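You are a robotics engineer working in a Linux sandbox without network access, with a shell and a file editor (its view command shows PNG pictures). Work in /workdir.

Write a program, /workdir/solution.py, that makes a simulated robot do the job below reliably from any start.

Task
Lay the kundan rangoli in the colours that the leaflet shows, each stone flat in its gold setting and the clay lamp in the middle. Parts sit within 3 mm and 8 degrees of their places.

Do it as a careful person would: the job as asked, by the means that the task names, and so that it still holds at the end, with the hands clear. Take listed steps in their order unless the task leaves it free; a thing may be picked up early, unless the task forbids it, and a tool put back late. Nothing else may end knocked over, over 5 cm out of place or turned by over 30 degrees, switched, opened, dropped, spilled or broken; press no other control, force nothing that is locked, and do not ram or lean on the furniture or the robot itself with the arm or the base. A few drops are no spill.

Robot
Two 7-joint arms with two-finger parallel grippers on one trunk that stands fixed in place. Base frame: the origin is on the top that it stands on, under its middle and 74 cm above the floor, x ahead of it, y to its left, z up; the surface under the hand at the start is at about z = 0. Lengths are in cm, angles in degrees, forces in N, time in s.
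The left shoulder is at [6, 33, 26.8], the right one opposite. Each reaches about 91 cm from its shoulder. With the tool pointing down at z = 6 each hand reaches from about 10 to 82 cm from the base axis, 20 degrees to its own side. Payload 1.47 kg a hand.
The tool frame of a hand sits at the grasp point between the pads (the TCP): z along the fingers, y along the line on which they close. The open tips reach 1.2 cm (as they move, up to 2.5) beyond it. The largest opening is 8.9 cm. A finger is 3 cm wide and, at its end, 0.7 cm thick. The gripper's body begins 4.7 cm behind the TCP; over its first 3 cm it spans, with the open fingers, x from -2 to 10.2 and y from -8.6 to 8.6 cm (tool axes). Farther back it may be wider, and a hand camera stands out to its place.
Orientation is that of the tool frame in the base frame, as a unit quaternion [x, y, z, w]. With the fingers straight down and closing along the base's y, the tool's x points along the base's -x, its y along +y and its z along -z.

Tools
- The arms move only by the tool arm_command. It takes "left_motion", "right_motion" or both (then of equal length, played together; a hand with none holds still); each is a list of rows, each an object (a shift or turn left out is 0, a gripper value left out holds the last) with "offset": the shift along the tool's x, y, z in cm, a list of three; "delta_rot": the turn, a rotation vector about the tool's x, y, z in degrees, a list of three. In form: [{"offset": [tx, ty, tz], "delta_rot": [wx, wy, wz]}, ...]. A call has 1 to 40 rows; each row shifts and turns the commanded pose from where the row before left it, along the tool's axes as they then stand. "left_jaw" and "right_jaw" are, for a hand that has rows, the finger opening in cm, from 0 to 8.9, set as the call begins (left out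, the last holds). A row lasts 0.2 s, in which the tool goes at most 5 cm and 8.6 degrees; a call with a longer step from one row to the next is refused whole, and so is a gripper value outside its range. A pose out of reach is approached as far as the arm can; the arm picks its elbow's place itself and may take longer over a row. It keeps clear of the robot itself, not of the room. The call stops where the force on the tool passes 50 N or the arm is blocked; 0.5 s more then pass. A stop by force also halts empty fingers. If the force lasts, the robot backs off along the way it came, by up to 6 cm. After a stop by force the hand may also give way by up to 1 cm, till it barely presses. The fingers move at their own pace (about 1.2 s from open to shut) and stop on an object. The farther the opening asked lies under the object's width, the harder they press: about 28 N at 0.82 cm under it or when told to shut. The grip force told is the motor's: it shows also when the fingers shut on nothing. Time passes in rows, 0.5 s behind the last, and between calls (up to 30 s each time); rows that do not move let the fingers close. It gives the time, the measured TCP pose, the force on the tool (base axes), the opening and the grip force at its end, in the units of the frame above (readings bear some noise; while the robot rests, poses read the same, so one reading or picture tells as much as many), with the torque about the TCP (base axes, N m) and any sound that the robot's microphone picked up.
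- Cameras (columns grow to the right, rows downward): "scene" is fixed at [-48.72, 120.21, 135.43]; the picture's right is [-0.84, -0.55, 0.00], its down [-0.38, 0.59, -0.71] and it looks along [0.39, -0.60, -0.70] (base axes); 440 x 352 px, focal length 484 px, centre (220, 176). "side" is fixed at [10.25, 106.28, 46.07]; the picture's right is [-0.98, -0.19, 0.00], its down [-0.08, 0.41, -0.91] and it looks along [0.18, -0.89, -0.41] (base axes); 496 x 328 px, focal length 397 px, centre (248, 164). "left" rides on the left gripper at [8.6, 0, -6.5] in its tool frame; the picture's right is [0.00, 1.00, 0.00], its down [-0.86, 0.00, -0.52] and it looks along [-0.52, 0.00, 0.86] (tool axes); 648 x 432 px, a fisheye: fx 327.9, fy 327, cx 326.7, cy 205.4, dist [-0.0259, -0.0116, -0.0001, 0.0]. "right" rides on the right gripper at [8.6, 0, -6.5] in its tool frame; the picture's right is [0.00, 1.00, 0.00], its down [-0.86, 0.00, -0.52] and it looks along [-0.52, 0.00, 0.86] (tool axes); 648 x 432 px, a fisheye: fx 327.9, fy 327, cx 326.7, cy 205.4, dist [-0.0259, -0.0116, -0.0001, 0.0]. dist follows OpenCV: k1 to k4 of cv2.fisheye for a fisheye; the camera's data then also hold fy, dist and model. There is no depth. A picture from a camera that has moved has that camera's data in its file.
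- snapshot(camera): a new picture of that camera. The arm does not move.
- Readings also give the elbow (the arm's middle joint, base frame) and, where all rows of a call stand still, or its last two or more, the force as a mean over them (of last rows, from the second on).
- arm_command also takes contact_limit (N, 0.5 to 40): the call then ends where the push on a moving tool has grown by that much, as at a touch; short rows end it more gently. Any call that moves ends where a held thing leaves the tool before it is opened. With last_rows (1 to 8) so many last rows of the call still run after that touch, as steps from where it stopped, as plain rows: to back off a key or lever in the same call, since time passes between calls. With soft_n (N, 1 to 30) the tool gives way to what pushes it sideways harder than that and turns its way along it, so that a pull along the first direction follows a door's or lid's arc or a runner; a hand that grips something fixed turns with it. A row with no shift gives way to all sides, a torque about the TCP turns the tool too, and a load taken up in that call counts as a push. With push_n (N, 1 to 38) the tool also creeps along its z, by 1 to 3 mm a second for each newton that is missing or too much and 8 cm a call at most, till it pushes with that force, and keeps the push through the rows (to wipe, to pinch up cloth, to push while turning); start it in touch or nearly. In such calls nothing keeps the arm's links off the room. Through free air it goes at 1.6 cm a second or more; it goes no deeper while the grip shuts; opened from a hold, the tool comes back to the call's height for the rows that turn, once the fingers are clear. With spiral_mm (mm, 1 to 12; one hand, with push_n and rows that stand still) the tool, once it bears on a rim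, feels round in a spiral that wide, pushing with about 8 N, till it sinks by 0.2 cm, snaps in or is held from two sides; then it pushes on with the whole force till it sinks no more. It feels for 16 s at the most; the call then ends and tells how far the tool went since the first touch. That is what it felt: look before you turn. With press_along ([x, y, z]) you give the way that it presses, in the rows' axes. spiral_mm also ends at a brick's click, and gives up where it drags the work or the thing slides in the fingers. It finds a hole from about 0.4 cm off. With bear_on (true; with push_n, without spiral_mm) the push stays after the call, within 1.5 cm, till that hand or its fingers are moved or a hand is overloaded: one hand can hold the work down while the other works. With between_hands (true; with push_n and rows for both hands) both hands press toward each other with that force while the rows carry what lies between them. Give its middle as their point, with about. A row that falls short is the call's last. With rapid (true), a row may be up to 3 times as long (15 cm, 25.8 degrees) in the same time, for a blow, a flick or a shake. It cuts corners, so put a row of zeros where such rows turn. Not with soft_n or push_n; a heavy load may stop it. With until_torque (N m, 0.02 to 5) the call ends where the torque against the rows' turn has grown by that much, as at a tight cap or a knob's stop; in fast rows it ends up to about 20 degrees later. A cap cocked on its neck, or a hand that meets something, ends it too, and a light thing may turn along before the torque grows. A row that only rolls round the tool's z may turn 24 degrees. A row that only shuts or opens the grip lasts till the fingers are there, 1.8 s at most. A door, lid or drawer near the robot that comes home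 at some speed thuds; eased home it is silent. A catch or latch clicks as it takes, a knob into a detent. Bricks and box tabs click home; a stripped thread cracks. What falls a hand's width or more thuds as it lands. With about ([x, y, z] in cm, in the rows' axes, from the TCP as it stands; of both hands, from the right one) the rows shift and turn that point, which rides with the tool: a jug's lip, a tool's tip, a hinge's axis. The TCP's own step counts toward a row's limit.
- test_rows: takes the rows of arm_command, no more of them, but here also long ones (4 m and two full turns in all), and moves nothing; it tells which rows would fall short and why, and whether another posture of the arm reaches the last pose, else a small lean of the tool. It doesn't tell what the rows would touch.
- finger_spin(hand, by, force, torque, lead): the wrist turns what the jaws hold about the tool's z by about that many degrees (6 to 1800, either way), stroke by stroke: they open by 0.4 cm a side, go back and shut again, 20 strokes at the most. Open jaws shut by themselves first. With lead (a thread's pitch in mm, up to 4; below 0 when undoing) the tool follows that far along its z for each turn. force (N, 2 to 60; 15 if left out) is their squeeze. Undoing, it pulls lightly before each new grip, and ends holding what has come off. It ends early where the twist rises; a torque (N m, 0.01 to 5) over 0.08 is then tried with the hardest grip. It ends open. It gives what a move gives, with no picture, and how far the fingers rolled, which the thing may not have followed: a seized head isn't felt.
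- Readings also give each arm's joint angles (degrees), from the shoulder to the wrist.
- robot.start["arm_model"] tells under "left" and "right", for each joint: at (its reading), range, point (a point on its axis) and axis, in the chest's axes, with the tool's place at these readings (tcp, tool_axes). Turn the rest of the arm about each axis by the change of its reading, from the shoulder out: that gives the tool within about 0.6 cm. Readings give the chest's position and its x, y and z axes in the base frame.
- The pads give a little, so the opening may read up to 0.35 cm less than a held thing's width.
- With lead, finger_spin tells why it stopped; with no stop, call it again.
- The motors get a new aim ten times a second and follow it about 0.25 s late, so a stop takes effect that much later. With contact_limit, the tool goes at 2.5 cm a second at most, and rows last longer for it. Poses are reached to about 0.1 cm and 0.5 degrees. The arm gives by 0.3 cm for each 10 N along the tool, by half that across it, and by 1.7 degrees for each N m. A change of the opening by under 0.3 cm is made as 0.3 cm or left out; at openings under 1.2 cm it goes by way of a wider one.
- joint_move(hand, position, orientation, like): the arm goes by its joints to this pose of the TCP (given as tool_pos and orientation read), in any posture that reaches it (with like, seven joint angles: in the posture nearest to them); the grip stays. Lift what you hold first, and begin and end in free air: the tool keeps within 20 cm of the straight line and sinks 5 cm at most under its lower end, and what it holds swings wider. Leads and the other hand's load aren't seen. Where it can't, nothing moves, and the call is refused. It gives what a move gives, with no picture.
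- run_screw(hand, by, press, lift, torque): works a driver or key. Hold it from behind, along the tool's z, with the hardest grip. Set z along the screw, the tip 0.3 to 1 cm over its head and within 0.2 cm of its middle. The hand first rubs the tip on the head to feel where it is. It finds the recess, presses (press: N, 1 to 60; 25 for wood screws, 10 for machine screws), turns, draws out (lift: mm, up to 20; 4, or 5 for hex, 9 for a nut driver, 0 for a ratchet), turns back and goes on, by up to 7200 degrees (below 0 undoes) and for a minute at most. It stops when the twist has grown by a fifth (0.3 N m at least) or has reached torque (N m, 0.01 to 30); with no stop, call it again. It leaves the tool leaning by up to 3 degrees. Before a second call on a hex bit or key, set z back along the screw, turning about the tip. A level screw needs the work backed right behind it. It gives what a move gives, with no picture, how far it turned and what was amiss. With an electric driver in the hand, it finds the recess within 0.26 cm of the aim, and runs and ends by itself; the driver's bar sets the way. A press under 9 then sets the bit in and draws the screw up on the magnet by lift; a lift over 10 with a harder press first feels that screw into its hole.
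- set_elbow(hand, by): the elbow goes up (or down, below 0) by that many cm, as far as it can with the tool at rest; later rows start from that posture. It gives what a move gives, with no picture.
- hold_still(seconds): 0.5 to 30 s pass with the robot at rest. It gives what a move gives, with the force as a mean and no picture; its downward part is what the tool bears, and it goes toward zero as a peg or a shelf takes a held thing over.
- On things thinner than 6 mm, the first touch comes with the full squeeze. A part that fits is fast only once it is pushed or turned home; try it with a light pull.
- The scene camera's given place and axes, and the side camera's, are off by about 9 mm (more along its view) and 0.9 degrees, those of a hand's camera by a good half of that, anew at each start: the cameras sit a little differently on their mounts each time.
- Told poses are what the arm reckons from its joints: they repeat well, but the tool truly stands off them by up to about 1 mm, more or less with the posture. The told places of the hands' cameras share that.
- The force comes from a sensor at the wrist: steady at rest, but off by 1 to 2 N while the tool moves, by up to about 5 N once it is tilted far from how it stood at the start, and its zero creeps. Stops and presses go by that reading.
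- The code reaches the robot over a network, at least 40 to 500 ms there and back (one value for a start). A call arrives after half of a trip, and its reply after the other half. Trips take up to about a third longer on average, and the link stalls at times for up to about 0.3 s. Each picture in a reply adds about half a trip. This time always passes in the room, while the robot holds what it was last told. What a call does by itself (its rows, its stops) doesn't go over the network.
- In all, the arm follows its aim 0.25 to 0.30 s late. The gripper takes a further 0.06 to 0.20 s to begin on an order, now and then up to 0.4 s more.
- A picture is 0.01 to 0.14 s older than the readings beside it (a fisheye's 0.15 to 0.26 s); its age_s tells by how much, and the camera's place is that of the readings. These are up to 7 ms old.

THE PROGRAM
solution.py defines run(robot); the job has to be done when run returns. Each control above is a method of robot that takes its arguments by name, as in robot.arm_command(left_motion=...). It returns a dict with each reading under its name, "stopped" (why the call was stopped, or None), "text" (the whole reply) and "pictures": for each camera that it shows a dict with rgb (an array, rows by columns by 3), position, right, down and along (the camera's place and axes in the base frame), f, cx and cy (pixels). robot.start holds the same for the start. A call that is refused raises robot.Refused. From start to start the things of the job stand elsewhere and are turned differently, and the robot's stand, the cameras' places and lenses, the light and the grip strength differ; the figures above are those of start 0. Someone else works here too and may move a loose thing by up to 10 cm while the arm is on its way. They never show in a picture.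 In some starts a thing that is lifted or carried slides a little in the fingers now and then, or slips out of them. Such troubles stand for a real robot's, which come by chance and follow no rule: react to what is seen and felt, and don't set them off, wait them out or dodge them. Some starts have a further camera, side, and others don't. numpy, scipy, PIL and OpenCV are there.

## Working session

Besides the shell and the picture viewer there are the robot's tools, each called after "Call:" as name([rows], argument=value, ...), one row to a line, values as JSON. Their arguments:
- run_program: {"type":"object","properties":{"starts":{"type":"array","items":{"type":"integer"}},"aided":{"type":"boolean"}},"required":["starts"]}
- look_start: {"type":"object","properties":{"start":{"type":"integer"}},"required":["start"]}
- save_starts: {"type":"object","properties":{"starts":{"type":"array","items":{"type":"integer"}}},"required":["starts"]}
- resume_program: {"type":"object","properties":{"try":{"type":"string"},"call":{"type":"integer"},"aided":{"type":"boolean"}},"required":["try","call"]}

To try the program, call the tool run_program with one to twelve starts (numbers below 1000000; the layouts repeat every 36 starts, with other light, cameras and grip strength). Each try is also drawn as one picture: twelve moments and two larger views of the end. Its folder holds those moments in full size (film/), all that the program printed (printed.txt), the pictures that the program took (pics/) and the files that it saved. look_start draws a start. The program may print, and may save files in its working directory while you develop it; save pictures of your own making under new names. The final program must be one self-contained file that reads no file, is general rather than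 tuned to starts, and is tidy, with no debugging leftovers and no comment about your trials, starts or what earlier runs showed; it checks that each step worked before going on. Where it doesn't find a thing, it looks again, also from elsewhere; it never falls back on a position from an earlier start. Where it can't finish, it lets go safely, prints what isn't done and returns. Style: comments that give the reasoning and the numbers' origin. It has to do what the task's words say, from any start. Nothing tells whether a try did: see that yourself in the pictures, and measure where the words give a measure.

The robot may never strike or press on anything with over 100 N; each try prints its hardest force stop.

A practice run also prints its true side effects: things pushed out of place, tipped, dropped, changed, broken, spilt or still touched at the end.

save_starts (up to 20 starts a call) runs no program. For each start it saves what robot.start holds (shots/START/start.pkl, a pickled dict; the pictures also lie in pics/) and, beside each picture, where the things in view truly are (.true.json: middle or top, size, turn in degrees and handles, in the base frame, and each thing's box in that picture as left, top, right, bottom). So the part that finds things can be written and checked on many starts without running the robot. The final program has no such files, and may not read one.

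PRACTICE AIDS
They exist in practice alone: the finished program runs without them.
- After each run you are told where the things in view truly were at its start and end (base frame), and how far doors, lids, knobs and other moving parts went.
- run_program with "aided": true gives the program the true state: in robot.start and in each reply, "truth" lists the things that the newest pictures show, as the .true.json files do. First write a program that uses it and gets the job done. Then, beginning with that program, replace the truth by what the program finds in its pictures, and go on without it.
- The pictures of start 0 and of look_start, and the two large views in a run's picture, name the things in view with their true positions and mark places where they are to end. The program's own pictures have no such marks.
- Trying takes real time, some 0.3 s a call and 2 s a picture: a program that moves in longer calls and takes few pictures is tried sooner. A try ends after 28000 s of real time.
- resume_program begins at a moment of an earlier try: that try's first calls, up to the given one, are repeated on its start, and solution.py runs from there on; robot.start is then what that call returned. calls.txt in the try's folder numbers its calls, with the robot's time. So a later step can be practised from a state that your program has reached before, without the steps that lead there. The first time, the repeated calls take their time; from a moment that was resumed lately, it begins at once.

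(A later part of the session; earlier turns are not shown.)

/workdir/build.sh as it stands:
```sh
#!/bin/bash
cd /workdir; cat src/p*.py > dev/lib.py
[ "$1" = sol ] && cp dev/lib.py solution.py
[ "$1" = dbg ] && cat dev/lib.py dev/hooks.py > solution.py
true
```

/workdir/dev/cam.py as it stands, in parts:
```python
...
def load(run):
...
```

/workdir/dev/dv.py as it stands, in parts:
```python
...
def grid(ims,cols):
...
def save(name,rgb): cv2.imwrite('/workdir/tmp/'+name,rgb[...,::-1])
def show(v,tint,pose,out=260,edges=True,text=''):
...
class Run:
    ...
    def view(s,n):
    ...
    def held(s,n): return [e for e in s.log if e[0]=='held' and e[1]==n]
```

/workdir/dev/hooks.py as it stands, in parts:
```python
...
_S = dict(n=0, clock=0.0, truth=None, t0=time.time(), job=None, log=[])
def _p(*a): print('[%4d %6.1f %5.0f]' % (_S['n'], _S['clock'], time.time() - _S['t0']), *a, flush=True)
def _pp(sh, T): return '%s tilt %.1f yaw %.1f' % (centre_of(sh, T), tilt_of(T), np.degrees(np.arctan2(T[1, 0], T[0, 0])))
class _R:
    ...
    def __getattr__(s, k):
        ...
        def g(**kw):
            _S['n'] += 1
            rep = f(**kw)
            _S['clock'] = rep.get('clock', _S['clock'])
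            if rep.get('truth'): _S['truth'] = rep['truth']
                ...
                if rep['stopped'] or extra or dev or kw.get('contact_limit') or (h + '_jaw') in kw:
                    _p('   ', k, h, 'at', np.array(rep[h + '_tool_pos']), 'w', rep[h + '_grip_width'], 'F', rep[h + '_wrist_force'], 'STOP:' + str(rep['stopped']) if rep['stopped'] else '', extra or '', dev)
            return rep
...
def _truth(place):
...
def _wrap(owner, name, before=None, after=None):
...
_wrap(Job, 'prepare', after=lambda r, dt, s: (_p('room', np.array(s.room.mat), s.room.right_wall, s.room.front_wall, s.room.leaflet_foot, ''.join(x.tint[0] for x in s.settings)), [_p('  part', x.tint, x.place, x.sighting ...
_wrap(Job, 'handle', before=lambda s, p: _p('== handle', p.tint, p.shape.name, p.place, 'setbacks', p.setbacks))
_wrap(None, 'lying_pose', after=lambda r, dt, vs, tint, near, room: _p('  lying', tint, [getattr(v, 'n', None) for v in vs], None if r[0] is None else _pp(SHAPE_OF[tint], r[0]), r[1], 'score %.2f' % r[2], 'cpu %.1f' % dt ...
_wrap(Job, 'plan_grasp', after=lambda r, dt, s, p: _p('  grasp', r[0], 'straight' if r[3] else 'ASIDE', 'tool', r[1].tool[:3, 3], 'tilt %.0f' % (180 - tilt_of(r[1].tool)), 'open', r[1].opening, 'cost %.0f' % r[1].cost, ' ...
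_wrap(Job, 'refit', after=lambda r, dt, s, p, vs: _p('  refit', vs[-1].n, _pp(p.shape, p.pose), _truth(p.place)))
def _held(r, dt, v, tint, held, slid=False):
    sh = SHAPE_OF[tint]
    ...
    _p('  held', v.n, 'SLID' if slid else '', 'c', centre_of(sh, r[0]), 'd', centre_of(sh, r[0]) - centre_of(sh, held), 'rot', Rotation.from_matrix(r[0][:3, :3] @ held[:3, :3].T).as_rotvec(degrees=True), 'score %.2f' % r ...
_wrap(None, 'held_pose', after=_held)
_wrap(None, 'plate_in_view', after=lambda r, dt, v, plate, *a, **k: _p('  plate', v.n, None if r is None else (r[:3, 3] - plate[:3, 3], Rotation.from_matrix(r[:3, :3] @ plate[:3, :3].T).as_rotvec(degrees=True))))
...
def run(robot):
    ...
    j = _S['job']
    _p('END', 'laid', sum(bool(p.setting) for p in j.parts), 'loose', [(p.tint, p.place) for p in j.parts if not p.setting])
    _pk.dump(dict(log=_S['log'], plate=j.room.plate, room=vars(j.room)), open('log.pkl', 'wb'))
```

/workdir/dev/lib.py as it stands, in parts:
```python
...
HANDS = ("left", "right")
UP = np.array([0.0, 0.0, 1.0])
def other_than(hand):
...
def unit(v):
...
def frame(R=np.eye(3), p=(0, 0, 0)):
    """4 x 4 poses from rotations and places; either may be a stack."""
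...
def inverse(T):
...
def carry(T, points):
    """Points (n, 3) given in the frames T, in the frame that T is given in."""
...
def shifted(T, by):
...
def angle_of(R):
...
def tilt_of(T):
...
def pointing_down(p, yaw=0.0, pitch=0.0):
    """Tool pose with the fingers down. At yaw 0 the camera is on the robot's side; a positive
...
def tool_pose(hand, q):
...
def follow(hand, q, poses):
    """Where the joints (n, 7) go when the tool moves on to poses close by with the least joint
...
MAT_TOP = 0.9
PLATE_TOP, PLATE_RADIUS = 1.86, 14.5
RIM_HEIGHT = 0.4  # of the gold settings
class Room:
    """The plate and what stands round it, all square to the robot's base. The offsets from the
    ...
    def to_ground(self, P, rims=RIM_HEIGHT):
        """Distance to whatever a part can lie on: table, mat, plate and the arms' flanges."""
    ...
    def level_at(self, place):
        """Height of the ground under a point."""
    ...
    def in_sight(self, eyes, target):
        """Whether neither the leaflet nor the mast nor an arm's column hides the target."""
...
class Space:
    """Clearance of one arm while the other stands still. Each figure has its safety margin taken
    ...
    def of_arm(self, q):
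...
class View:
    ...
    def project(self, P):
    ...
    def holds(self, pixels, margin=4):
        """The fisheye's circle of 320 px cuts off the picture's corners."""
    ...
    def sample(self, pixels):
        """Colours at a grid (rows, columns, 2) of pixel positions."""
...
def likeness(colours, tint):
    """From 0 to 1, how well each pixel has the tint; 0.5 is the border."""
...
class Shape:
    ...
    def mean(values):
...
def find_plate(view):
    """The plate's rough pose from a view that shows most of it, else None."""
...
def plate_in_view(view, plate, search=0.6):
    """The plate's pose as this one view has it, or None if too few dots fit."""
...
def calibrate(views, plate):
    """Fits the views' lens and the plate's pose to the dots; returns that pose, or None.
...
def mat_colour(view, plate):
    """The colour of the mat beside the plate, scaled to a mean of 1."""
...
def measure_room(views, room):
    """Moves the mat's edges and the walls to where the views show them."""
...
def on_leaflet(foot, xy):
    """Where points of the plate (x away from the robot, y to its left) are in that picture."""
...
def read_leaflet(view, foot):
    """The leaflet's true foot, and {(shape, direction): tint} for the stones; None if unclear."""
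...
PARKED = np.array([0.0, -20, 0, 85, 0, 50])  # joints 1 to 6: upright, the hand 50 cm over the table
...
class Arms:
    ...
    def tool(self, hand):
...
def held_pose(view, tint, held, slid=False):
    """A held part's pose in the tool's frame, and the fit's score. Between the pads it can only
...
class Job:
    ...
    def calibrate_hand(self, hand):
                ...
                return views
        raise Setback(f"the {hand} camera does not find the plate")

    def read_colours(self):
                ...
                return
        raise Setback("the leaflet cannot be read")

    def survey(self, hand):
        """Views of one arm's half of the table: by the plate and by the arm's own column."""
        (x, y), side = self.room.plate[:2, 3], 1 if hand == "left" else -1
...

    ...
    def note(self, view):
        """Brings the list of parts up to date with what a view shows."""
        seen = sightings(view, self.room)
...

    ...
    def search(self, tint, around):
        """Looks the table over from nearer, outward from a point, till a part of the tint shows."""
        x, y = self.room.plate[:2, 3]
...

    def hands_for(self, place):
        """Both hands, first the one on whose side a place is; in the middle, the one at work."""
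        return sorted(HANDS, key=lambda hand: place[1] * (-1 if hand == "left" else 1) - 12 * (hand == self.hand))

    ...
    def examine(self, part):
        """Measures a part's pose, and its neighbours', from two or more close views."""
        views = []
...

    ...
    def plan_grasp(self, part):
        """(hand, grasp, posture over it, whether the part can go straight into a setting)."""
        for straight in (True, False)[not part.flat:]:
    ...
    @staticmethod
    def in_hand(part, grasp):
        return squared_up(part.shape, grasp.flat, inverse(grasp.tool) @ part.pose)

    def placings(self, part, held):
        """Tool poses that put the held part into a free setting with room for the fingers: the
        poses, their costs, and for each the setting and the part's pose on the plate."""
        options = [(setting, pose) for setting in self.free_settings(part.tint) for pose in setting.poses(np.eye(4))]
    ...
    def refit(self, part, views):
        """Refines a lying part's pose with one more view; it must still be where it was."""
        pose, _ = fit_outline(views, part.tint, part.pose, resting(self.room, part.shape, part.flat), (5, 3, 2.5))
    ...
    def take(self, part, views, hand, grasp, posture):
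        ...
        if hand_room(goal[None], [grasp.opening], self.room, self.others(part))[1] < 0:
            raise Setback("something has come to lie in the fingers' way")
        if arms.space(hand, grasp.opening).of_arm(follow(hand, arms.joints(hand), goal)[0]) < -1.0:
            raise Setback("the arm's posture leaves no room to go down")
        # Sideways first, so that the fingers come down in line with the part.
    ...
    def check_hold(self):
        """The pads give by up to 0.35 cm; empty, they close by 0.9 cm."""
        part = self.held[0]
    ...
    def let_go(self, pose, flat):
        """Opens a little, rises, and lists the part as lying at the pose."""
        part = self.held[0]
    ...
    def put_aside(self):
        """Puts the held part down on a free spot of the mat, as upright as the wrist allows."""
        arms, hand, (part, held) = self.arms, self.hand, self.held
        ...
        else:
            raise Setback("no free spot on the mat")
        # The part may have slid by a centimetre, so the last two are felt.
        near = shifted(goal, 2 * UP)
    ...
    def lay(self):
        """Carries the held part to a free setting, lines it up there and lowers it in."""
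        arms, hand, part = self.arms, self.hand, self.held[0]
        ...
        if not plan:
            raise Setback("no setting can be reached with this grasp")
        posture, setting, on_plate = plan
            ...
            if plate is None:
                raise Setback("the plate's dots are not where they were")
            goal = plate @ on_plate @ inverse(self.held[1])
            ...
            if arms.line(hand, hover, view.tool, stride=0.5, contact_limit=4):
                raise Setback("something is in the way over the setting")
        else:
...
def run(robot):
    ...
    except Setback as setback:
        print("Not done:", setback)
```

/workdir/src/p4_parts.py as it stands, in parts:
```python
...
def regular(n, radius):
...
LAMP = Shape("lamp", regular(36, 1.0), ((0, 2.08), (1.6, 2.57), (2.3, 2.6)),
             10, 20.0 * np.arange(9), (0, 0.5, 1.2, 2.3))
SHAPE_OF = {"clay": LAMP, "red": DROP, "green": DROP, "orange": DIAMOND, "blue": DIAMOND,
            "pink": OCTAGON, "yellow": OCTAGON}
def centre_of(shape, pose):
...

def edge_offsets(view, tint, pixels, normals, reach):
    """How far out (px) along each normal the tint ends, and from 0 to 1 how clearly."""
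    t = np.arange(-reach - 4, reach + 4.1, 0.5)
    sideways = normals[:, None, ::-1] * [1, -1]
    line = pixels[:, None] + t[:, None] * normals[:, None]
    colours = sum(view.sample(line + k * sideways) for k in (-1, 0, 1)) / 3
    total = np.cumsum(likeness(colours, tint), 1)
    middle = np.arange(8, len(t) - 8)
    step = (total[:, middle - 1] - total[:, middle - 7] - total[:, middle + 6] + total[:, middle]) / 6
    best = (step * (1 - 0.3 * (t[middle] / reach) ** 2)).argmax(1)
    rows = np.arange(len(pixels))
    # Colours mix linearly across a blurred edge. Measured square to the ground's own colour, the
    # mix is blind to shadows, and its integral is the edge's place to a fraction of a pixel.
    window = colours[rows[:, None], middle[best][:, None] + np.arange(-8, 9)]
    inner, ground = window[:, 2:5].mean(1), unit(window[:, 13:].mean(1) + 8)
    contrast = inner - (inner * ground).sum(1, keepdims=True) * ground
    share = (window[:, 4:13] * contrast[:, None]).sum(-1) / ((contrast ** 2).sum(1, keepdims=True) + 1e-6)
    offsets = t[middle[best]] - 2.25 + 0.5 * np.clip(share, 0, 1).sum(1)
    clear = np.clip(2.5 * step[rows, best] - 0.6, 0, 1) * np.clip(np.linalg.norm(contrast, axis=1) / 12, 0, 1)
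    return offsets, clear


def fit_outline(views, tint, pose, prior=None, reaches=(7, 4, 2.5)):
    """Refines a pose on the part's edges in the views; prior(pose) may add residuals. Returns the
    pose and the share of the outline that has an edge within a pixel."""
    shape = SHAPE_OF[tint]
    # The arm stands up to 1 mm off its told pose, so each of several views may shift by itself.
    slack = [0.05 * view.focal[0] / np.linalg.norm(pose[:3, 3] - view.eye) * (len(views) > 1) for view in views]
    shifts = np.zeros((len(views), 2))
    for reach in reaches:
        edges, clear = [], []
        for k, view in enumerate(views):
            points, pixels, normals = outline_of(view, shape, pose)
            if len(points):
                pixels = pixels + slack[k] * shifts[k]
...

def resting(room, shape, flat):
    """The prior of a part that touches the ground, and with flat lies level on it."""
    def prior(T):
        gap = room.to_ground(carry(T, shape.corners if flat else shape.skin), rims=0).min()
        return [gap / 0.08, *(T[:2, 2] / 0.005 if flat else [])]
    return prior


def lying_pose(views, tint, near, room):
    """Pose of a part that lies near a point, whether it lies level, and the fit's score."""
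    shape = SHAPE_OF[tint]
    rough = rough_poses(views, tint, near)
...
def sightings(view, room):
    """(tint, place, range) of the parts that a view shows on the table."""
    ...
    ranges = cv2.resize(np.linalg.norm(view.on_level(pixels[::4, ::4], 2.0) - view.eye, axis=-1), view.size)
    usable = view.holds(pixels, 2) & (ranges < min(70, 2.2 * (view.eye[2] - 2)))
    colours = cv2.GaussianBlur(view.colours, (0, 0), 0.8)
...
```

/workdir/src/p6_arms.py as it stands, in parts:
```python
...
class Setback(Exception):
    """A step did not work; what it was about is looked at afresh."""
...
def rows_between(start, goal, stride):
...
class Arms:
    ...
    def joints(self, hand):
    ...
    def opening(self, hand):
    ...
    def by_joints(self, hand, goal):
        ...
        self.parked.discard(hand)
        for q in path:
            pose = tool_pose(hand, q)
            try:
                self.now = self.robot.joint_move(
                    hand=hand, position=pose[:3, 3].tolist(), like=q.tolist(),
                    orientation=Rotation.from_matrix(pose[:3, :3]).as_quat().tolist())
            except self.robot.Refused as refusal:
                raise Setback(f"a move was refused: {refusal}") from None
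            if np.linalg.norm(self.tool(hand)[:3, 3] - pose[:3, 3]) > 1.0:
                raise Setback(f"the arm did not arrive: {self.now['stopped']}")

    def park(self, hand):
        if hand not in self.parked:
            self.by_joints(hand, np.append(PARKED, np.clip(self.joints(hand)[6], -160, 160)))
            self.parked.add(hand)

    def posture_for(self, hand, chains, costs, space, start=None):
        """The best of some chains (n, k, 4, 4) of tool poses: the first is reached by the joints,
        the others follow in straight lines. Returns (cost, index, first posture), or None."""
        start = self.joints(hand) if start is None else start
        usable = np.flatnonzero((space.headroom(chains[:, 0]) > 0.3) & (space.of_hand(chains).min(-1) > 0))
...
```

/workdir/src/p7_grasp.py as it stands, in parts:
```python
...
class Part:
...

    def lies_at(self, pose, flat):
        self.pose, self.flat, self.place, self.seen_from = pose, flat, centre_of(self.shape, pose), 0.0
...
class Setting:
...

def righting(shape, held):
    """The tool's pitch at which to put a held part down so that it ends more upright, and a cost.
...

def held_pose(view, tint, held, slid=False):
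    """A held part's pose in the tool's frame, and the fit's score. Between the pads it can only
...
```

```bash
cd /workdir/dev && cat > j1.py <<'EOF'
from dv import *
def rep(a,b,h='left'):
    q=np.linspace(a,b,40); T=tool_pose(h,q); P=T[:,:3,3]; u=P[-1]-P[0]; s=np.clip((P-P[0])@u/(u@u+1e-9),0,1)
    print('dev %.1f'%np.linalg.norm(P-P[0]-s[:,None]*u,axis=1).max(),'sink %.1f'%(min(P[0,2],P[-1,2])-P[:,2].min()),'tilt',(180-tilt_of(T)).max().round(),'clear %.1f'%Space(Room(frame(p=[34.5,17,1.86])),h,np.append(PARKED,0),3.3).of_arm(q).min())
b=np.array([10,-15,0,140,0,50,60.])
for a in ([37.2,-25.1,-40.7,158.6,156.6,-43.7,-94.7],[42.7,-26.8,-38.7,132.4,162.8,-70.2,-98.3]): rep(np.array(a),b)
rep(np.array([35.5,-24.6,-39.6,158.5,157.5,-43.4,-96.]),np.array([35.5,-24.6,-39.6,148.5,97.5,-43.4,-96.]))
rep(np.array([35.5,-24.6,-39.6,158.5,157.5,-43.4,-96.]),np.array([35.5,-24.6,-39.6,148.5,157.5,-3.4,-96.]))
EOF
python3 j1.py; sed -n 186,200p ../runs/006_start0/calls.txt
```

```text
dev 15.1 sink 0.0 tilt 50.0 clear 5.9
dev 25.8 sink 0.0 tilt 64.0 clear 7.1
dev 3.1 sink 0.0 tilt 46.0 clear 5.9
dev 2.4 sink 0.1 tilt 49.0 clear 5.9
186 420.4 s snapshot
187 426.4 s arm_command
188 430.0 s arm_command
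189 432.3 s joint_move
190 432.9 s snapshot
191 438.8 s joint_move
192 439.4 s snapshot
193 445.4 s joint_move
194 446.0 s snapshot
195 450.4 s arm_command
196 450.9 s snapshot
197 455.0 s arm_command
198 455.6 s snapshot
```

```bash
cd /workdir && python3 - <<'EOF'
s=open('src/p4_parts.py').read()
a=s.index('def edge_offsets'); b=s.index('def fit_outline')
s=s[:a]+'''def edge_offsets(view, tint, pixels, normals, reach):
    """How far out (px) along each normal the part ends, and from 0 to 1 how clearly."""
    t = np.arange(-reach - 4, reach + 4.1, 0.5)
    sideways = normals[:, None, ::-1] * [1, -1]
    line = pixels[:, None] + t[:, None] * normals[:, None]
    colours = sum(view.sample(line + k * sideways) for k in (-1, 0, 1)) / 3
    rows, middle = np.arange(len(pixels)), np.arange(8, len(t) - 8)
    nearness = 1 - 0.3 * (t[middle] / reach) ** 2

    def both_sides(values, n):
        total = np.cumsum(values, 1)
        return (total[:, middle - 1] - total[:, middle - 1 - n]) / n, (total[:, middle + n] - total[:, middle]) / n
    within, beyond = both_sides(likeness(colours, tint), 6)
    best = ((within - beyond) * nearness).argmax(1)
    # Colours mix linearly across a blurred edge. Measured square to the ground's own colour, the
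    # mix is blind to shadows, and its integral is the edge's place to a fraction of a pixel.
    window = colours[rows[:, None], middle[best][:, None] + np.arange(-8, 9)]
    inner, ground = window[:, 2:5].mean(1), unit(window[:, 13:].mean(1) + 8)
    contrast = inner - (inner * ground).sum(1, keepdims=True) * ground
    share = (window[:, 4:13] * contrast[:, None]).sum(-1) / ((contrast ** 2).sum(1, keepdims=True) + 1e-6)
    offsets = t[middle[best]] - 2.25 + 0.5 * np.clip(share, 0, 1).sum(1)
    clear = np.clip(2.5 * (within - beyond)[rows, best] - 0.6, 0, 1) * np.clip(np.linalg.norm(contrast, axis=1) / 12, 0, 1)
    # The stones are glossy: seen at a slant, a wall mirrors the ground and has no tint left.
    # There any step in colour will do that has nothing of the tint beyond it.
    jump = np.linalg.norm(np.subtract(*both_sides(np.sqrt(colours + 10), 3)), axis=-1)
    peak = jump >= cv2.dilate(jump, np.ones((1, 5)))
    peak[:, [0, -1]] = False
    plain = peak * np.clip(jump / 0.5 - 0.3, 0, 1) * np.clip(2 - 2.5 * beyond, 0, 1)
    best = (plain * nearness).argmax(1)
    untinted = 0.6 * plain[rows, best] > clear
    return np.where(untinted, t[middle[best]], offsets), np.where(untinted, 0.6 * plain[rows, best], clear)


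'''+s[b:]
open('src/p4_parts.py','w').write(s)
EOF
./build.sh; cd dev; cat > h2.py <<'EOF'
from dv import *
r=Run('006'); ims=[]
base=None
for n in sorted(r.views):
    e=r.held(n)
    if not e: continue
    e=e[0]; v=r.view(n)
    if base is None or n-last>4: base=e[3]
    last=n; sh=SHAPE_OF[e[2]]
    out=[]
    for slid in (False,True):
        p,s=held_pose(v,e[2],base,slid)
        out.append('%s %s %.2f'%(centre_of(sh,p)-centre_of(sh,base),Rotation.from_matrix(p[:3,:3]@base[:3,:3].T).as_rotvec(degrees=True),s))
    # false hypothesis scores
    fs=[held_pose(v,e[2],shifted(base,[d,0,0]))[1] for d in (-.6,-.35,.35,.6)]
    print(n,e[2],' | '.join(out),np.array(fs))
    if n in (56,60,62,74,76,94,173,175,177): ims.append(show(v,e[2],v.tool@base,420,text=str(n)))
save('a.png',grid(ims,3))
EOF
python3 h2.py
```

```text
56 clay [-0.03  0.03  0.02] [-0.27 -0.27  0.02] 0.79 | [-0.06  0.03  0.06] [-0.42 -1.05  0.06] 0.82 [0.81 0.82 0.79 0.76]
58 clay [-0.01  0.01 -0.01] [-0.7   0.32 -0.02] 0.66 | [ 0.03  0.01 -0.08] [-0.62  1.72 -0.01] 0.68 [0.42 0.66 0.63 0.23]
60 clay [ 0.    0.03 -0.01] [-0.04 -0.38 -0.03] 0.65 | [ 0.01  0.03 -0.02] [-0.05 -0.43 -0.03] 0.66 [0.69 0.68 0.53 0.33]
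62 clay [ 0.1   0.03 -0.04] [ 0.25 -1.32 -0.02] 0.60 | [ 0.15  0.03 -0.11] [-0.08 -0.52 -0.  ] 0.63 [0.49 0.59 0.6  0.32]
74 red [-0.04  0.02  0.01] [-0.17 -0.45  0.  ] 0.70 | [-0.12  0.02  0.15] [-0.23 -2.61 -0.13] 0.73 [0.25 0.69 0.66 0.22]
76 red [-0.02  0.02  0.01] [-0.08  0.05  0.2 ] 0.67 | [-0.08  0.02  0.09] [-0.21 -1.28  0.14] 0.71 [0.36 0.39 0.59 0.28]
92 red [ 0.02  0.03 -0.01] [ 0.27 -1.46  0.42] 0.73 | [-0.03  0.03  0.08] [ 0.29 -3.4   0.44] 0.76 [0.26 0.72 0.6  0.31]
94 red [ 0.    0.02 -0.01] [-0.12 -0.38  0.49] 0.66 | [-0.02  0.02  0.03] [-0.26 -1.28  0.35] 0.67 [0.39 0.42 0.6  0.32]
119 red [0.01 0.03 0.  ] [ 0.14 -0.19  0.43] 0.67 | [-0.02  0.03  0.04] [ 0.07 -1.69  0.39] 0.69 [0.39 0.66 0.61 0.52]
121 red [ 0.01  0.02 -0.  ] [ 0.18 -0.21  0.5 ] 0.71 | [0.01 0.02 0.  ] [ 0.18 -0.41  0.47] 0.71 [0.39 0.42 0.63 0.28]
136 red [0.   0.03 0.  ] [0.02 0.17 0.27] 0.64 | [-0.02  0.03  0.03] [-0.17 -0.79  0.22] 0.71 [0.24 0.64 0.61 0.47]
138 red [0.   0.03 0.  ] [0.05 0.2  0.34] 0.69 | [-0.01  0.03  0.02] [0.01 0.1  0.36] 0.69 [0.38 0.38 0.65 0.26]
154 red [-0.02  0.03  0.  ] [-0.3  -0.96  0.21] 0.73 | [-0.06  0.03  0.08] [-0.19 -2.83  0.16] 0.79 [0.26 0.76 0.58 0.25]
156 red [-0.01  0.02 -0.  ] [-0.02 -0.34  0.49] 0.71 | [-0.01  0.02  0.  ] [-0.04 -0.5   0.49] 0.73 [0.43 0.45 0.57 0.28]
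173 green [-0.04  0.02  0.02] [-0.09 -0.31  0.38] 0.79 | [-0.13  0.02  0.12] [ 0.11 -1.58  0.28] 0.86 [0.56 0.8  0.79 0.74]
175 green [-0.04  0.04  0.02] [-0.37 -0.48 -0.21] 0.74 | [-0.13  0.03  0.1 ] [-0.15 -1.57 -0.25] 0.81 [0.2  0.77 0.42 0.34]
177 green [0.04 0.05 0.02] [-0.17  0.78 -0.67] 0.68 | [-0.08  0.03  0.14] [ 0.12  0.3  -0.13] 0.72 [0.33 0.36 0.49 0.48]
179 green [-0.01  0.02  0.  ] [ 0.06  0.21 -0.29] 0.61 | [-0.02  0.02  0.05] [ 0.21 -1.24 -0.23] 0.61 [0.36 0.56 0.39 0.25]
181 green [-0.03  0.04  0.01] [-0.05 -0.05 -0.2 ] 0.56 | [-0.12  0.03  0.09] [ 0.11 -0.8  -0.29] 0.62 [0.44 0.57 0.46 0.31]
183 green [-0.04  0.03  0.01] [-0.06 -0.14 -0.02] 0.54 | [-0.16  0.03  0.1 ] [-0.13 -0.51  0.09] 0.59 [0.37 0.48 0.47 0.33]
198 red [0.06 0.04 0.04] [-0.16  1.39  0.24] 0.70 | [-0.01  0.04  0.13] [-0.03  1.02  0.15] 0.77 [0.21 0.66 0.69 0.4 ]
```

```bash
cd /workdir && python3 - <<'EOF'
import re
def sub(f,a,b):
    s=open(f).read(); assert s.count(a)==1,(f,a,s.count(a)); open(f,'w').write(s.replace(a,b))
def cut(f,a,b,new):
    s=open(f).read(); i=s.index(a); j=s.index(b,i) if b else len(s); open(f,'w').write(s[:i]+new+s[j:])

cut('src/p6_arms.py',"        for q in path:\n","    def park(",'''        for q in path:
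            self.swing(hand, q)

    def swing(self, hand, q, halvings=3):
        """One straight move in joint space. The robot refuses those that swing the tool far out;
        their halves keep to the same checked way."""
        pose = tool_pose(hand, q)
        try:
            self.now = self.robot.joint_move(
                hand=hand, position=pose[:3, 3].tolist(), like=q.tolist(),
                orientation=Rotation.from_matrix(pose[:3, :3]).as_quat().tolist())
        except self.robot.Refused as refusal:
            if not halvings:
                raise Setback(f"a move was refused: {refusal}") from None
            for half in ((self.joints(hand) + q) / 2, q):
                self.swing(hand, half, halvings - 1)
        if np.linalg.norm(self.tool(hand)[:3, 3] - pose[:3, 3]) > 1.0:
            raise Setback(f"the arm did not arrive: {self.now['stopped']}")

''')

cut('src/p7_grasp.py',"def held_pose",None,'''def held_pose(view, tint, gripped):
    """A held part's pose in the tool's frame if it still sits as it was gripped, else None.

    One view cannot tell a slide along the fingers from one across them, so a part that has slid
    is not measured in the hand: it is put down and taken anew."""
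    shape = SHAPE_OF[tint]

    def change(T):
        now = inverse(view.tool) @ T
        spin = Rotation.from_matrix(now[:3, :3] @ gripped[:3, :3].T).as_rotvec(degrees=True)
        return np.append(centre_of(shape, now) - centre_of(shape, gripped), spin)
    pose, score = fit_outline([view], tint, view.tool @ gripped,
                              lambda T: change(T) / [0.1, 0.1, 0.01, 0.2, 0.2, 0.3], (4, 2.5))
    return inverse(view.tool) @ pose if score > 0.5 and np.abs(change(pose)[:3]).max() < 0.13 else None
''')

cut('src/p4_parts.py',"def resting","def lying_pose",'''def resting(room, shape, flat):
    """The prior of a part that touches the ground, and with flat lies level on it. On the plate
    it may also lie on top of the rims."""
    def prior(T):
        P = carry(T, shape.corners if flat else shape.skin)
        gap = max(room.to_ground(P).min(), 0) + min(room.to_ground(P, rims=0).min(), 0)
        return [gap / 0.08, *(T[:2, 2] / 0.005 if flat else [])]
    return prior


''')
EOF
cat > src/p8_job.py <<'EOF'


# ---------------------------------------------------------------------------------------------
# The job.
# ---------------------------------------------------------------------------------------------
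HOVER = RIM_HEIGHT + 0.5  # a part's height over its setting while it is lined up


class Job:
    def __init__(self, robot):
        self.arms = Arms(robot)
        self.parts, self.settings = [], []
        self.hand = "left"   # the one that worked last
        self.held = None     # the part in that hand
        self.gripped = None  # its pose in the tool's frame
        self.doubts = []     # places to look at before the work goes on

    @property
    def room(self):
        return self.arms.room

    # ----- Getting to know the place -----

    def prepare(self):
        arms, views = self.arms, []
        # Back and up, with the camera turned down: away from the leaflet, wherever that stands.
        arms.line("left", pointing_down([28, arms.tool("left")[1, 3], 34], 0, 15))
        for hand in HANDS:
            self.hand = hand
            views += self.calibrate_hand(hand)
            measure_room(views, self.room)
            if hand == "left":
                self.read_colours()
            views += self.survey(hand)
        measure_room(views, self.room)

    def calibrate_hand(self, hand):
        arms = self.arms
        for side in (0, 0, 15, -15, 30, -30):
            middle = self.room.plate[:3, 3] + [0, side, 0]
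            first = arms.look(hand) if not arms.parked else arms.look_at(hand, middle, eyes_round(middle, 8, 29, (150, 180, 210)), 15)
            plate = find_plate(first) if first else None
            if plate is None:
                arms.park(other_than(hand))
                continue
            if hand == "left":
                arms.room = Room(plate)
            middle = np.append(plate[:2, 3], PLATE_TOP)
            arms.lens[hand].grey = mat_colour(first, plate)
            views = [View(first.picture, first.lens)]
            for out, up, directions in ((16, 17, (170, 190)), (8, 16, (90, 110)), (3, 15, range(0, 360, 30)),
                                        (8, 16, (250, 270)), (8, 21, (330, 0, 30))):
                views.append(arms.look_at(hand, middle, eyes_round(middle, out, up, directions), 15))
            views = [view for view in views if view]
            plate = calibrate(views, plate) if len(views) > 3 else None
            if plate is not None:
                self.room.plate = plate
                return views
        raise Setback(f"the {hand} camera does not find the plate")

    def read_colours(self):
        for out, up in ((19, 17), (14, 20), (24, 20)):
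            target = on_leaflet(self.room.leaflet_foot, np.zeros(2)) - [0.5, 0, 0]
            view = self.arms.look_at(self.hand, target, eyes_round(target, out, up, (150, 165, 180)), 20)
            reading = view and read_leaflet(view, self.room.leaflet_foot)
            if reading:
                self.room.leaflet_foot, tints = reading
                self.settings = [Setting(shape, radius, direction, tints.get((shape, direction), "clay"))
                                 for shape, radius, directions in STEPS for direction in directions]
                return
        raise Setback("the leaflet cannot be read")

    def survey(self, hand):
        """Views of one arm's half of the table: by the plate and by the arm's own column."""
        (x, y), side = self.room.plate[:2, 3], 1 if hand == "left" else -1
        spots = [(x + 6, y + side * 20), (x + 6, y + side * 46), (12, side * 52), (12, side * 14)]
        views = [self.look_down(spot, 34, [hand]) for spot in spots]
        return [view for view in views if view]

    def look_down(self, spot, height, hands=None):
        target = np.array([spot[0], max(spot[1], self.room.right_wall + 8), 0])
        for hand in hands or self.hands_for(target):
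            view = self.arms.look_at(hand, target, np.vstack([eyes_round(target, out, height) for out in (5, 10)]), 15)
            if view:
                self.hand = hand
                self.note(view)
                return view
        return None

    def hands_for(self, place):
        """Both hands, first the one on whose side a place is; in the middle, the one at work."""
        return sorted(HANDS, key=lambda hand: place[1] * (-1 if hand == "left" else 1) - 12 * (hand == self.hand))

    # ----- Keeping track of the parts -----

    def note(self, view):
        """Brings the list of parts up to date with what a view shows."""
        for tint, place, distance in sightings(view, self.room):
            if self.hidden(view, place):
                continue
            known = [part for part in self.parts if np.linalg.norm(part.place - place)
                     < (2.8 if part.tint == tint or part.shape is LAMP else 0)]
            if not known:
                self.parts.append(Part(tint, place, distance))
                continue
            part = min(known, key=lambda part: np.linalg.norm(part.place - place))
            if part.tint == tint and not part.setting:
                part.sightings += 1
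                if distance < part.seen_from or (distance < 28 and np.linalg.norm(part.place - place) > 1.6):
                    part.place, part.seen_from, part.pose = place, distance, None
        self.parts = [part for part in self.parts if part.setting or not self.gone(part, view)]

    def hidden(self, view, place):
        """Whether the line of sight to a place passes by the held part."""
        return self.held and unit(place - view.eye) @ unit(
            centre_of(self.held.shape, view.tool @ self.gripped) - view.eye) > np.cos(np.radians(18))

    def gone(self, part, view):
        """Whether a view from close by shows nothing of the part's tint where it was."""
        pixels = view.project(part.place + np.pad(np.vstack([regular(9, 0.4), regular(12, 0.9)]), ((0, 0), (0, 1))))
        if np.linalg.norm(part.place - view.eye) > 32 or not view.holds(pixels, 20).all() or pixels[:, 1].max() > 230:
            return False  # from that row down, the fingers may hide it
        return (likeness(view.sample(pixels[None]), part.tint).max() < 0.5 and not self.hidden(view, part.place)
                and self.room.in_sight(view.eye, part.place))

    def loose(self, tint):
        return [part for part in self.parts if part.tint == tint and not part.setting]

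    def others(self, part):
        return [other for other in self.parts if other is not part]

    def free_settings(self, tint):
        taken = [part.setting for part in self.parts]
        return [setting for setting in self.settings if setting.tint == tint and setting not in taken]

    def search(self, tint, around):
        """Looks the table over from nearer, outward from a point, till a part of the tint shows."""
        x, y = self.room.plate[:2, 3]
        spots = np.array([(a, b) for a in np.arange(x + 24, x - 42, -19) for b in np.arange(y - 58, y + 60, 22)])
        for spot in sorted(spots, key=lambda spot: np.linalg.norm(spot - around[:2])):
            if not self.loose(tint):
                self.look_down(spot, 27)

    def examine(self, part):
        """Measures a part's pose, and its neighbours', from two or more close views."""
        views = []
        for hand in self.hands_for(part.place):
            for _ in range(4):
                eyes = np.vstack([eyes_round(part.place, 10.5, 15.5), eyes_round(part.place, 12, 21)])
                for view in views:
                    eyes = eyes[unit(eyes - part.place) @ unit(view.eye - part.place) < np.cos(np.radians(42))]
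                view = self.arms.look_at(hand, part.place, eyes[:12] if len(eyes) > 17 else eyes)
                view = view or self.arms.look_at(hand, part.place, eyes)
                if view is None:
                    break
                self.hand = hand
                views.append(view)
                self.note(view)
                if part not in self.parts:
                    raise Setback(f"the {part} is no longer where it was")
                if len(views) > 1 and self.measure(part, views[-3:]):
                    for other in self.parts:
                        if other.pose is None and np.linalg.norm(other.place - part.place) < 8:
                            self.measure(other, views[-3:])
                    return views[-3:]
        self.parts.remove(part)
        raise Setback(f"what was taken for a {part} does not fit one")

    def measure(self, part, views):
        pose, flat, score = lying_pose(views, part.tint, part.place, self.room)
        if score > 0.55:
            part.lies_at(pose, flat)
        return score > 0.55

    def refit(self, part, views):
        """Refines a lying part's pose with one more view; it must still be where it was."""
        pose, _ = fit_outline(views, part.tint, part.pose, resting(self.room, part.shape, part.flat), (5, 3, 2.5))
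        check, score = fit_outline(views[-1:], part.tint, pose, resting(self.room, part.shape, part.flat), (4, 2.5))
        if score < 0.45 or np.linalg.norm(centre_of(part.shape, check) - part.place) > 0.4:
            part.pose = None
            raise Setback(f"the {part} is not where it was measured")
        part.lies_at(pose, part.flat)

    # ----- Taking a part -----

    def plan_grasp(self, part, to_setting):
        """(hand, grasp, posture over it, whether the part can go straight into a setting)."""
        for straight in (True, False) if part.flat and to_setting else (False,):
            grasps = grasps_of(part, self.room, self.others(part), straight)
            if not straight:
                grasps = [grasp._replace(cost=grasp.cost + righting(part.shape, in_hand(part, grasp))[1])
                          for grasp in grasps]
                grasps = sorted((grasp for grasp in grasps if grasp.cost < 500), key=lambda grasp: grasp.cost)
            # One grasp for each turn of the tool is enough; the others differ by millimetres.
            grasps = list({grasp.tool[:3, :3].round(2).tobytes(): grasp for grasp in grasps[::-1]}.values())
            if straight:
                grasps = [grasp for grasp in grasps if len(self.placings(part, in_hand(part, grasp))[0])]
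            plans = []
            for rank, hand in enumerate(self.hands_for(part.place)):
                if not plans or plans[0][0] > 90:
                    plan = self.reach_grasp(hand, part, list(grasps), straight)
                    plans += [(plan[0] + 20 * rank, hand, *plan[1:], straight)] if plan else []
            if plans:
                return min(plans, key=lambda plan: plan[0])[1:]
        raise Setback(f"no free grasp on the {part}")

    def reach_grasp(self, hand, part, grasps, straight):
        while grasps:
            space = self.arms.space(hand, max(grasp.opening for grasp in grasps))
            chains = from_above(space, np.array([grasp.tool for grasp in grasps]), np.array([grasp.above for grasp in grasps]))
            costs = np.array([grasp.cost for grasp in grasps]) + self.arms.rng.random(len(grasps)) * 15 * part.setbacks
            best = self.arms.posture_for(hand, chains, costs, space)
            if best is None:
                return None
            grasp = grasps.pop(best[1])
            if not straight or self.plan_placing(hand, part, in_hand(part, grasp), best[2]):
                return best[0], grasp, best[2]
        return None

    def take(self, part, views, hand, grasp, posture):
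        arms, shape = self.arms, part.shape
        on_part = inverse(part.pose) @ grasp.tool
        views = views if hand == self.hand else []
        self.hand = hand
        arms.travel(hand, posture)
        views.append(arms.look(hand))
        try:
            self.refit(part, views)
        finally:
            self.note(views[-1])
        goal = part.pose @ on_part
        if hand_room(goal[None], [grasp.opening], self.room, self.others(part))[1] < 0:
            raise Setback("something has come to lie in the fingers' way")
        if arms.space(hand, grasp.opening).of_arm(follow(hand, arms.joints(hand), goal)[0]) < -1.0:
            raise Setback("the arm's posture leaves no room to go down")
        # Sideways first, so that the fingers come down in line with the part.
        start = views[-1].tool
        over = shifted(goal, grasp.above * ((start[:3, 3] - goal[:3, 3]) @ grasp.above - 0.5))
        stopped = arms.command(hand, rows_between(start, over, 0.3) + rows_between(over, goal, 0.45),
                               grasp.opening, contact_limit=6)
        views.append(arms.look(hand))
        if stopped or np.linalg.norm(views[-1].tool[:3, 3] - goal[:3, 3]) > 0.3:
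            part.pose = None
            raise Setback(f"the fingers did not get down to the {part}")
        self.refit(part, views)
        self.parts.remove(part)
        self.hold(part, squared_up(shape, grasp.flat, inverse(views[-1].tool) @ part.pose))
        # 0.9 cm under the part's width gives the full squeeze, and shows if it is lost.
        arms.rise(hand, shape.width - 0.9)
        self.check_hold()

    def hold(self, part, gripped=None):
        self.held, self.gripped = part, gripped
        self.arms.load[self.hand] = part and load_of(part.shape, gripped)

    def check_hold(self):
        """The pads give by up to 0.35 cm; empty, they close by 0.9 cm."""
        part = self.held
        if self.arms.opening(self.hand) < part.shape.width - 0.65:
            self.hold(None)
            self.doubts += [part.place, self.arms.tool(self.hand)[:3, 3]]
            raise Setback(f"the {part} is not in the fingers")

    def look_at_held(self):
        """A view, and the held part's pose in the tool's frame as that view has it."""
        view = self.arms.look(self.hand)
        self.check_hold()
        held = held_pose(view, self.held.tint, self.gripped)
        if held is None:
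            raise Setback(f"the {self.held} has moved in the fingers")
        return view, held

    # ----- Putting a part down -----

    def placings(self, part, held):
        """Tool poses that put the held part into a free setting with room for the fingers: the
        poses, their costs, and for each the setting and the part's pose on the plate."""
        others = self.others(part)
        options = [(setting, pose) for setting in self.free_settings(part.tint) for pose in setting.poses(np.eye(4))
                   if all(other.setting or other.distance(carry(self.room.plate @ pose, part.shape.corners)).min() > 0
                          for other in others)]
        tools = self.room.plate @ np.reshape([pose for _, pose in options], (-1, 4, 4)) @ inverse(held)
        ground, parts = hand_room(tools, [part.shape.width + 0.7], self.room, others)
        good = np.flatnonzero((ground > -0.05) & (parts > 0.3))
        return tools[good], 20 * np.maximum(1.2 - parts[good], 0), [options[k] for k in good]

    def plan_placing(self, hand, part, held, start=None):
        tools, costs, options = self.placings(part, held)
        space = self.arms.space(hand, part.shape.width, load_of(part.shape, held))
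        best = self.arms.posture_for(hand, from_above(space, tools), costs, space, start)
        return best and (best[2], *options[best[1]])

    def lay(self):
        """Carries the held part to a free setting, lines it up there and lowers it in."""
        arms, hand, part = self.arms, self.hand, self.held
        plan = self.plan_placing(hand, part, self.gripped)
        if not plan:
            raise Setback("no setting can be reached with this grasp")
        posture, setting, on_plate = plan
        arms.travel(hand, posture)
        for _ in range(4):
            view, held = self.look_at_held()
            plate = self.plate_in(view)
            goal = plate @ on_plate @ inverse(held)
            hover = shifted(goal, HOVER * UP)
            if np.linalg.norm(view.tool[:3, 3] - hover[:3, 3]) < 0.3:
                break
            if arms.line(hand, hover, view.tool, stride=0.45, contact_limit=4):
                self.doubts.append(goal[:3, 3])
                raise Setback("something is in the way over the setting")
        else:
            raise Setback(f"the {part} does not come to stand over its setting")
        arms.command(hand, rows_between(view.tool, hover, 0.3) + rows_between(hover, shifted(goal, -0.3 * UP), 0.1),
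                     contact_limit=3)
        self.check_hold()
        if arms.tool(hand)[2, 3] - goal[2, 3] > 0.6 * RIM_HEIGHT:
            raise Setback(f"the {part} stands on the rim")
        self.let_go(self.room.plate @ on_plate, True)
        part.setting = setting
        view = arms.look(hand)
        self.note(view)
        if not self.looks_seated(part, view, self.plate_in(view)):
            self.check_seat(part)

    def plate_in(self, view):
        plate = plate_in_view(view, self.room.plate)
        if plate is None:
            self.plate_lost = True
            raise Setback("the plate's dots are not where they were")
        return plate

    def let_go(self, pose, flat):
        """Opens a little, rises, and lists the part as lying at the pose."""
        part = self.held
        self.hold(None)
        part.lies_at(pose, flat)
        self.parts.append(part)
        self.arms.rise(self.hand, self.arms.opening(self.hand) + 1.0)

    def put_aside(self):
        """Puts the held part down on a free spot of the mat, as upright as the wrist allows."""
        arms, hand, part, held = self.arms, self.hand, self.held, self.gripped
        x0, x1, y0, y1 = self.room.mat
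        pitch, _ = righting(part.shape, held)
        for _ in range(4):
            self.check_hold()
            spots = np.array([(x, y, MAT_TOP) for x in np.arange(x0 + 4.5, x1 - 4.4, 2.2) for y in np.arange(y0 + 4.5, y1 - 4.4, 2.0)])
            free = np.min([np.linalg.norm(spots - self.room.plate[:3, 3], axis=1) - PLATE_RADIUS,
                           *[other.distance(spots + UP) for other in self.parts]], 0)
            costs = 12 * np.maximum(6 - free, 0) + 0.3 * np.linalg.norm(spots - arms.tool(hand)[:3, 3], axis=1) + 0.2 * np.abs(spots[:, 1])
            costs[free < part.shape.radius + 0.7] = np.inf
            order = np.argsort(costs)[:min(40, np.isfinite(costs).sum())]
            turns = pointing_down(np.zeros(3), np.arange(0, 360, 30), pitch)
            corners = carry(turns @ held, part.shape.corners)
            foot = np.concatenate([corners[..., :2].mean(1), corners[..., 2:].min(1)], 1)
            tools = frame(turns[:, :3, :3], spots[order, None] - foot).reshape(-1, 4, 4)
            costs = np.repeat(costs[order], len(turns))
            good = hand_room(tools, [part.shape.width + 1.0], self.room, self.parts)[1] > 0.8
            space = arms.space(hand)
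            best = arms.posture_for(hand, from_above(space, tools[good]), costs[good], space)
            if best is None:
                pitch /= 2
                continue
            goal = tools[good][best[1]]
            arms.travel(hand, best[2])
            self.check_hold()
            self.note(arms.look(hand))
            body = carry(goal @ held, part.shape.corners)
            if all(other.distance(body).min() > 0.4 for other in self.parts):
                break
        else:
            raise Setback("no free spot on the mat")
        self.set_down(goal)

    def set_down(self, goal):
        """The part may have slid by a centimetre, so the last two are felt."""
        arms, hand, part = self.arms, self.hand, self.held
        near = shifted(goal, 2 * UP)
        arms.command(hand, rows_between(arms.tool(hand), near, 0.5) + rows_between(near, shifted(goal, -0.5 * UP), 0.16),
                     contact_limit=3)
        self.check_hold()
        self.let_go(arms.tool(hand) @ self.gripped, False)
        part.pose, part.seen_from = None, 40.0

    # ----- Checking what is laid -----

    def looks_seated(self, part, view, plate):
        """Whether a view shows a laid part's outline within 2 mm of its setting, level on the plate."""
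        seat = plate @ inverse(self.room.plate) @ part.pose

        def level(T):
            return (inverse(seat) @ T)[2, [0, 1, 3]] / [0.005, 0.005, 0.01]
        pose, score = fit_outline([view], part.tint, seat, level, (4, 2.5))
        return score > 0.5 and np.linalg.norm(pose[:3, 3] - seat[:3, 3]) < 0.2

    def check_seat(self, part):
        """Measures a laid part closely; unless it lies flat in its setting, it counts as loose."""
        setting, part.setting, part.pose = part.setting, None, None
        plate = self.plate_in(self.examine(part)[-1])
        seat = plate @ setting.on_plate
        off = part.pose[:3, 3] - seat[:3, 3]
        # On a rim it would lean by 7 degrees or stand 4 mm high.
        if np.linalg.norm(off[:2]) > 0.25 or off[2] > RIM_HEIGHT / 2 or not part.flat:
            raise Setback(f"the {part} is not flat in its setting")
        part.setting = setting

    def inspect(self):
        """Looks at all that is laid from two sides, and closer at what either view leaves in doubt."""
        middle, doubtful = self.room.plate[:3, 3], []
        hand = self.hands_for(middle)[0]
        for directions in ((105, 120, 135), (225, 240, 255)):
            view = self.arms.look_at(hand, middle, eyes_round(middle, 8, 24, directions), 12)
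            if view:
                self.hand = hand
                self.note(view)
                plate = self.plate_in(view)
                doubtful += [part for part in self.parts if part.setting and not self.looks_seated(part, view, plate)]
        for part in dict.fromkeys(doubtful):
            self.attempt(self.check_seat, part)

    # ----- The steps -----

    def handle(self, part, to_setting):
        views = self.examine(part)
        hand, grasp, posture, straight = self.plan_grasp(part, to_setting)
        self.take(part, views, hand, grasp, posture)
        if straight:
            self.lay()
        else:
            self.put_aside()

    def attempt(self, step, *arguments):
        """Does a step and tells whether it worked. If not, what is still held goes onto the mat,
        and where a part may have fallen is looked at."""
        try:
            step(*arguments)
            return True
        except Setback as setback:
            print("Setback:", setback)
        for _ in range(4):
            try:
                if self.held:
                    self.put_aside()
                self.arms.rise(self.hand)
                while self.doubts:
                    self.look_down(self.doubts.pop(), 25)
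                return False
            except Setback as setback:
                print("Setback:", setback)
        if self.held:
            raise Setback(f"the {self.held} cannot be put down")
        return False

    def do_step(self, shape):
        tints = [tint for tint in SHAPE_OF if SHAPE_OF[tint] is shape]
        for _ in range(10 + 5 * sum(setting.shape is shape for setting in self.settings)):
            wanted = [tint for tint in tints if self.free_settings(tint)]
            if not wanted:
                return
            here = self.arms.tool(self.hand)[:3, 3]
            # What has come to lie on the plate is in the way, and is taken first.
            strays = [part for part in self.parts if not part.setting and part.setbacks < 3
                      and self.room.level_at(part.place) == PLATE_TOP]
            part = min(strays or [part for tint in wanted for part in self.loose(tint)], default=None,
                       key=lambda part: 60 * part.setbacks + 30 * (part.sightings < 2) + np.linalg.norm(part.place - here)
                       + 40 * (self.hands_for(part.place)[0] != self.hand))
            if part is None:
                if self.attempt(self.search, wanted[0], here) and not self.loose(wanted[0]):
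                    tints.remove(wanted[0])
            elif not self.attempt(self.handle, part, part.tint in wanted):
                part.setbacks += 1

    def missing(self):
        return [setting for tint in SHAPE_OF for setting in self.free_settings(tint)]

    def work(self):
        self.prepare()
        for _ in range(3):
            for shape, _, _ in STEPS:
                self.do_step(shape)
            if self.attempt(self.inspect) and not self.missing():
                return


def run(robot):
    job = Job(robot)
    try:
        job.work()
        for hand in (job.hand, other_than(job.hand)):
            job.arms.park(hand)
    except Setback as setback:
        print("Not done:", setback)
    for setting in job.missing():
        print(f"Not done: the {setting.tint} {setting.shape.name} at {setting.direction} degrees")
EOF
python3 - <<'EOF'
def sub(f,a,b):
    s=open(f).read(); assert s.count(a)==1,(f,a,s.count(a)); open(f,'w').write(s.replace(a,b))
sub('/workdir/src/p7_grasp.py','''    def lies_at(self''','''    def __str__(self):
        return f"{self.tint} {self.shape.name}"

    def lies_at(self''')
sub('/workdir/src/p7_grasp.py','''def righting(''','''def in_hand(part, grasp):
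    return squared_up(part.shape, grasp.flat, inverse(grasp.tool) @ part.pose)


def righting(''')
sub('/workdir/src/p4_parts.py','''ranges < min(70, 2.2 * (view.eye[2] - 2))''','''ranges < min(56, 2.2 * (view.eye[2] - 2))''')
f='/workdir/dev/hooks.py'
sub(f,"def _p(*a): print('[%4d %6.1f %5.0f]' % (_S['n'], _S['clock'], time.time() - _S['t0']), *a, flush=True)","_F = open('log.txt', 'w')\ndef _p(*a): print('[%4d %4.0f]' % (_S['n'], _S['clock']), *a, flush=True, file=_F)")
sub(f,"""            rep = f(**kw)
""","""            try: rep = f(**kw)
            except s.Refused as e:
                _p('    REFUSED', k, str(e)[:50], np.array(kw.get('like', []))); raise
""")
sub(f,"'STOP:' + str(rep['stopped']) if","'STOP:' + str(rep['stopped'])[:60] if")
sub(f,"""before=lambda s, p: _p('== handle', p.tint, p.shape.name, p.place, 'setbacks', p.setbacks)""","""before=lambda s, p, t: _p('== handle', p, p.place, 'setbacks', p.setbacks, 'seen', p.sightings, t)""")
sub(f,"after=lambda r, dt, s, p: _p('  grasp'","after=lambda r, dt, s, p, t: _p('  grasp'")
s=open(f).read(); a=s.index('def _held'); b=s.index("_wrap(None, 'held_pose'")
s=s[:a]+'''def _fit(r, dt, *a, **k): _S['fit'] = r
_wrap(None, 'fit_outline', after=_fit)
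def _tin(v, sh, T):
    """true centre in the tool frame minus the assumed"""
    t = _S['truth']
    if not t: return ''
    t = t['things'] if isinstance(t, dict) else t
    c = centre_of(sh, v.tool @ T)
    e = min(t, key=lambda e: np.linalg.norm(np.array(e.get('centre', [99] * 3)) - c))
    d = v.tool[:3, :3].T @ (np.array(e['centre']) - c)
    return 'TRUE slide(tool) %s yaw %s tilt %s' % (d, e.get('yaw'), e.get('tilt')) if np.linalg.norm(d) < 2.5 else ''
def _held(r, dt, v, tint, held):
    sh = SHAPE_OF[tint]; T, sc = _S['fit']; T = inverse(v.tool) @ T
    _S['log'].append(('held', v.n, tint, held, T, sc))
    _p('  held', v.n, 'MOVED' if r is None else '', 'd', centre_of(sh, T) - centre_of(sh, held), 'score %.2f' % sc, 'world', _pp(sh, v.tool @ T), _tin(v, sh, held))
def _seated(r, dt, s, part, v, plate):
    T, sc = _S['fit']; seat = plate @ inverse(s.room.plate) @ part.pose
    _S['log'].append(('seat', v.n, part.tint, seat, T, sc))
    _p('  seated' if r else '  DOUBT', v.n, part, part.setting.direction, 'off', T[:3, 3] - seat[:3, 3], 'turn %.1f' % angle_of(inverse(seat) @ T), 'score %.2f' % sc, _truth(part.place))
_wrap(Job, 'looks_seated', after=_seated)
_wrap(Job, 'check_seat', before=lambda s, p: _p('  check seat', p))
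_wrap(Job, 'inspect', before=lambda s: _p('== inspect'))
_wrap(Part, '__init__', after=lambda r, dt, s, *a: _S['n'] > 0 and _S.get('ready') and _p('  new part', s, s.place, '%.0f' % s.seen_from))
_wrap(Job, 'prepare', after=lambda *a: _S.update(ready=1))
_wrap(Job, 'gone', after=lambda r, dt, s, p, v: r and _p('  gone', p, p.place))
'''+s[b:]
s=s.replace("""    _p('END', 'laid', sum(bool(p.setting) for p in j.parts), 'loose', [(p.tint, p.place) for p in j.parts if not p.setting])""","""    _p('END', 'laid', sum(bool(p.setting) for p in j.parts), 'loose', [(p.tint, p.place) for p in j.parts if not p.setting])
    print('laid', sum(bool(p.setting) for p in j.parts), 'real %.0f' % (time.time() - _S['t0']))""")
open(f,'w').write(s)
EOF
./build.sh dbg && python3 -c "import solution" && rm -f log.txt
```

```text
(no output)
```

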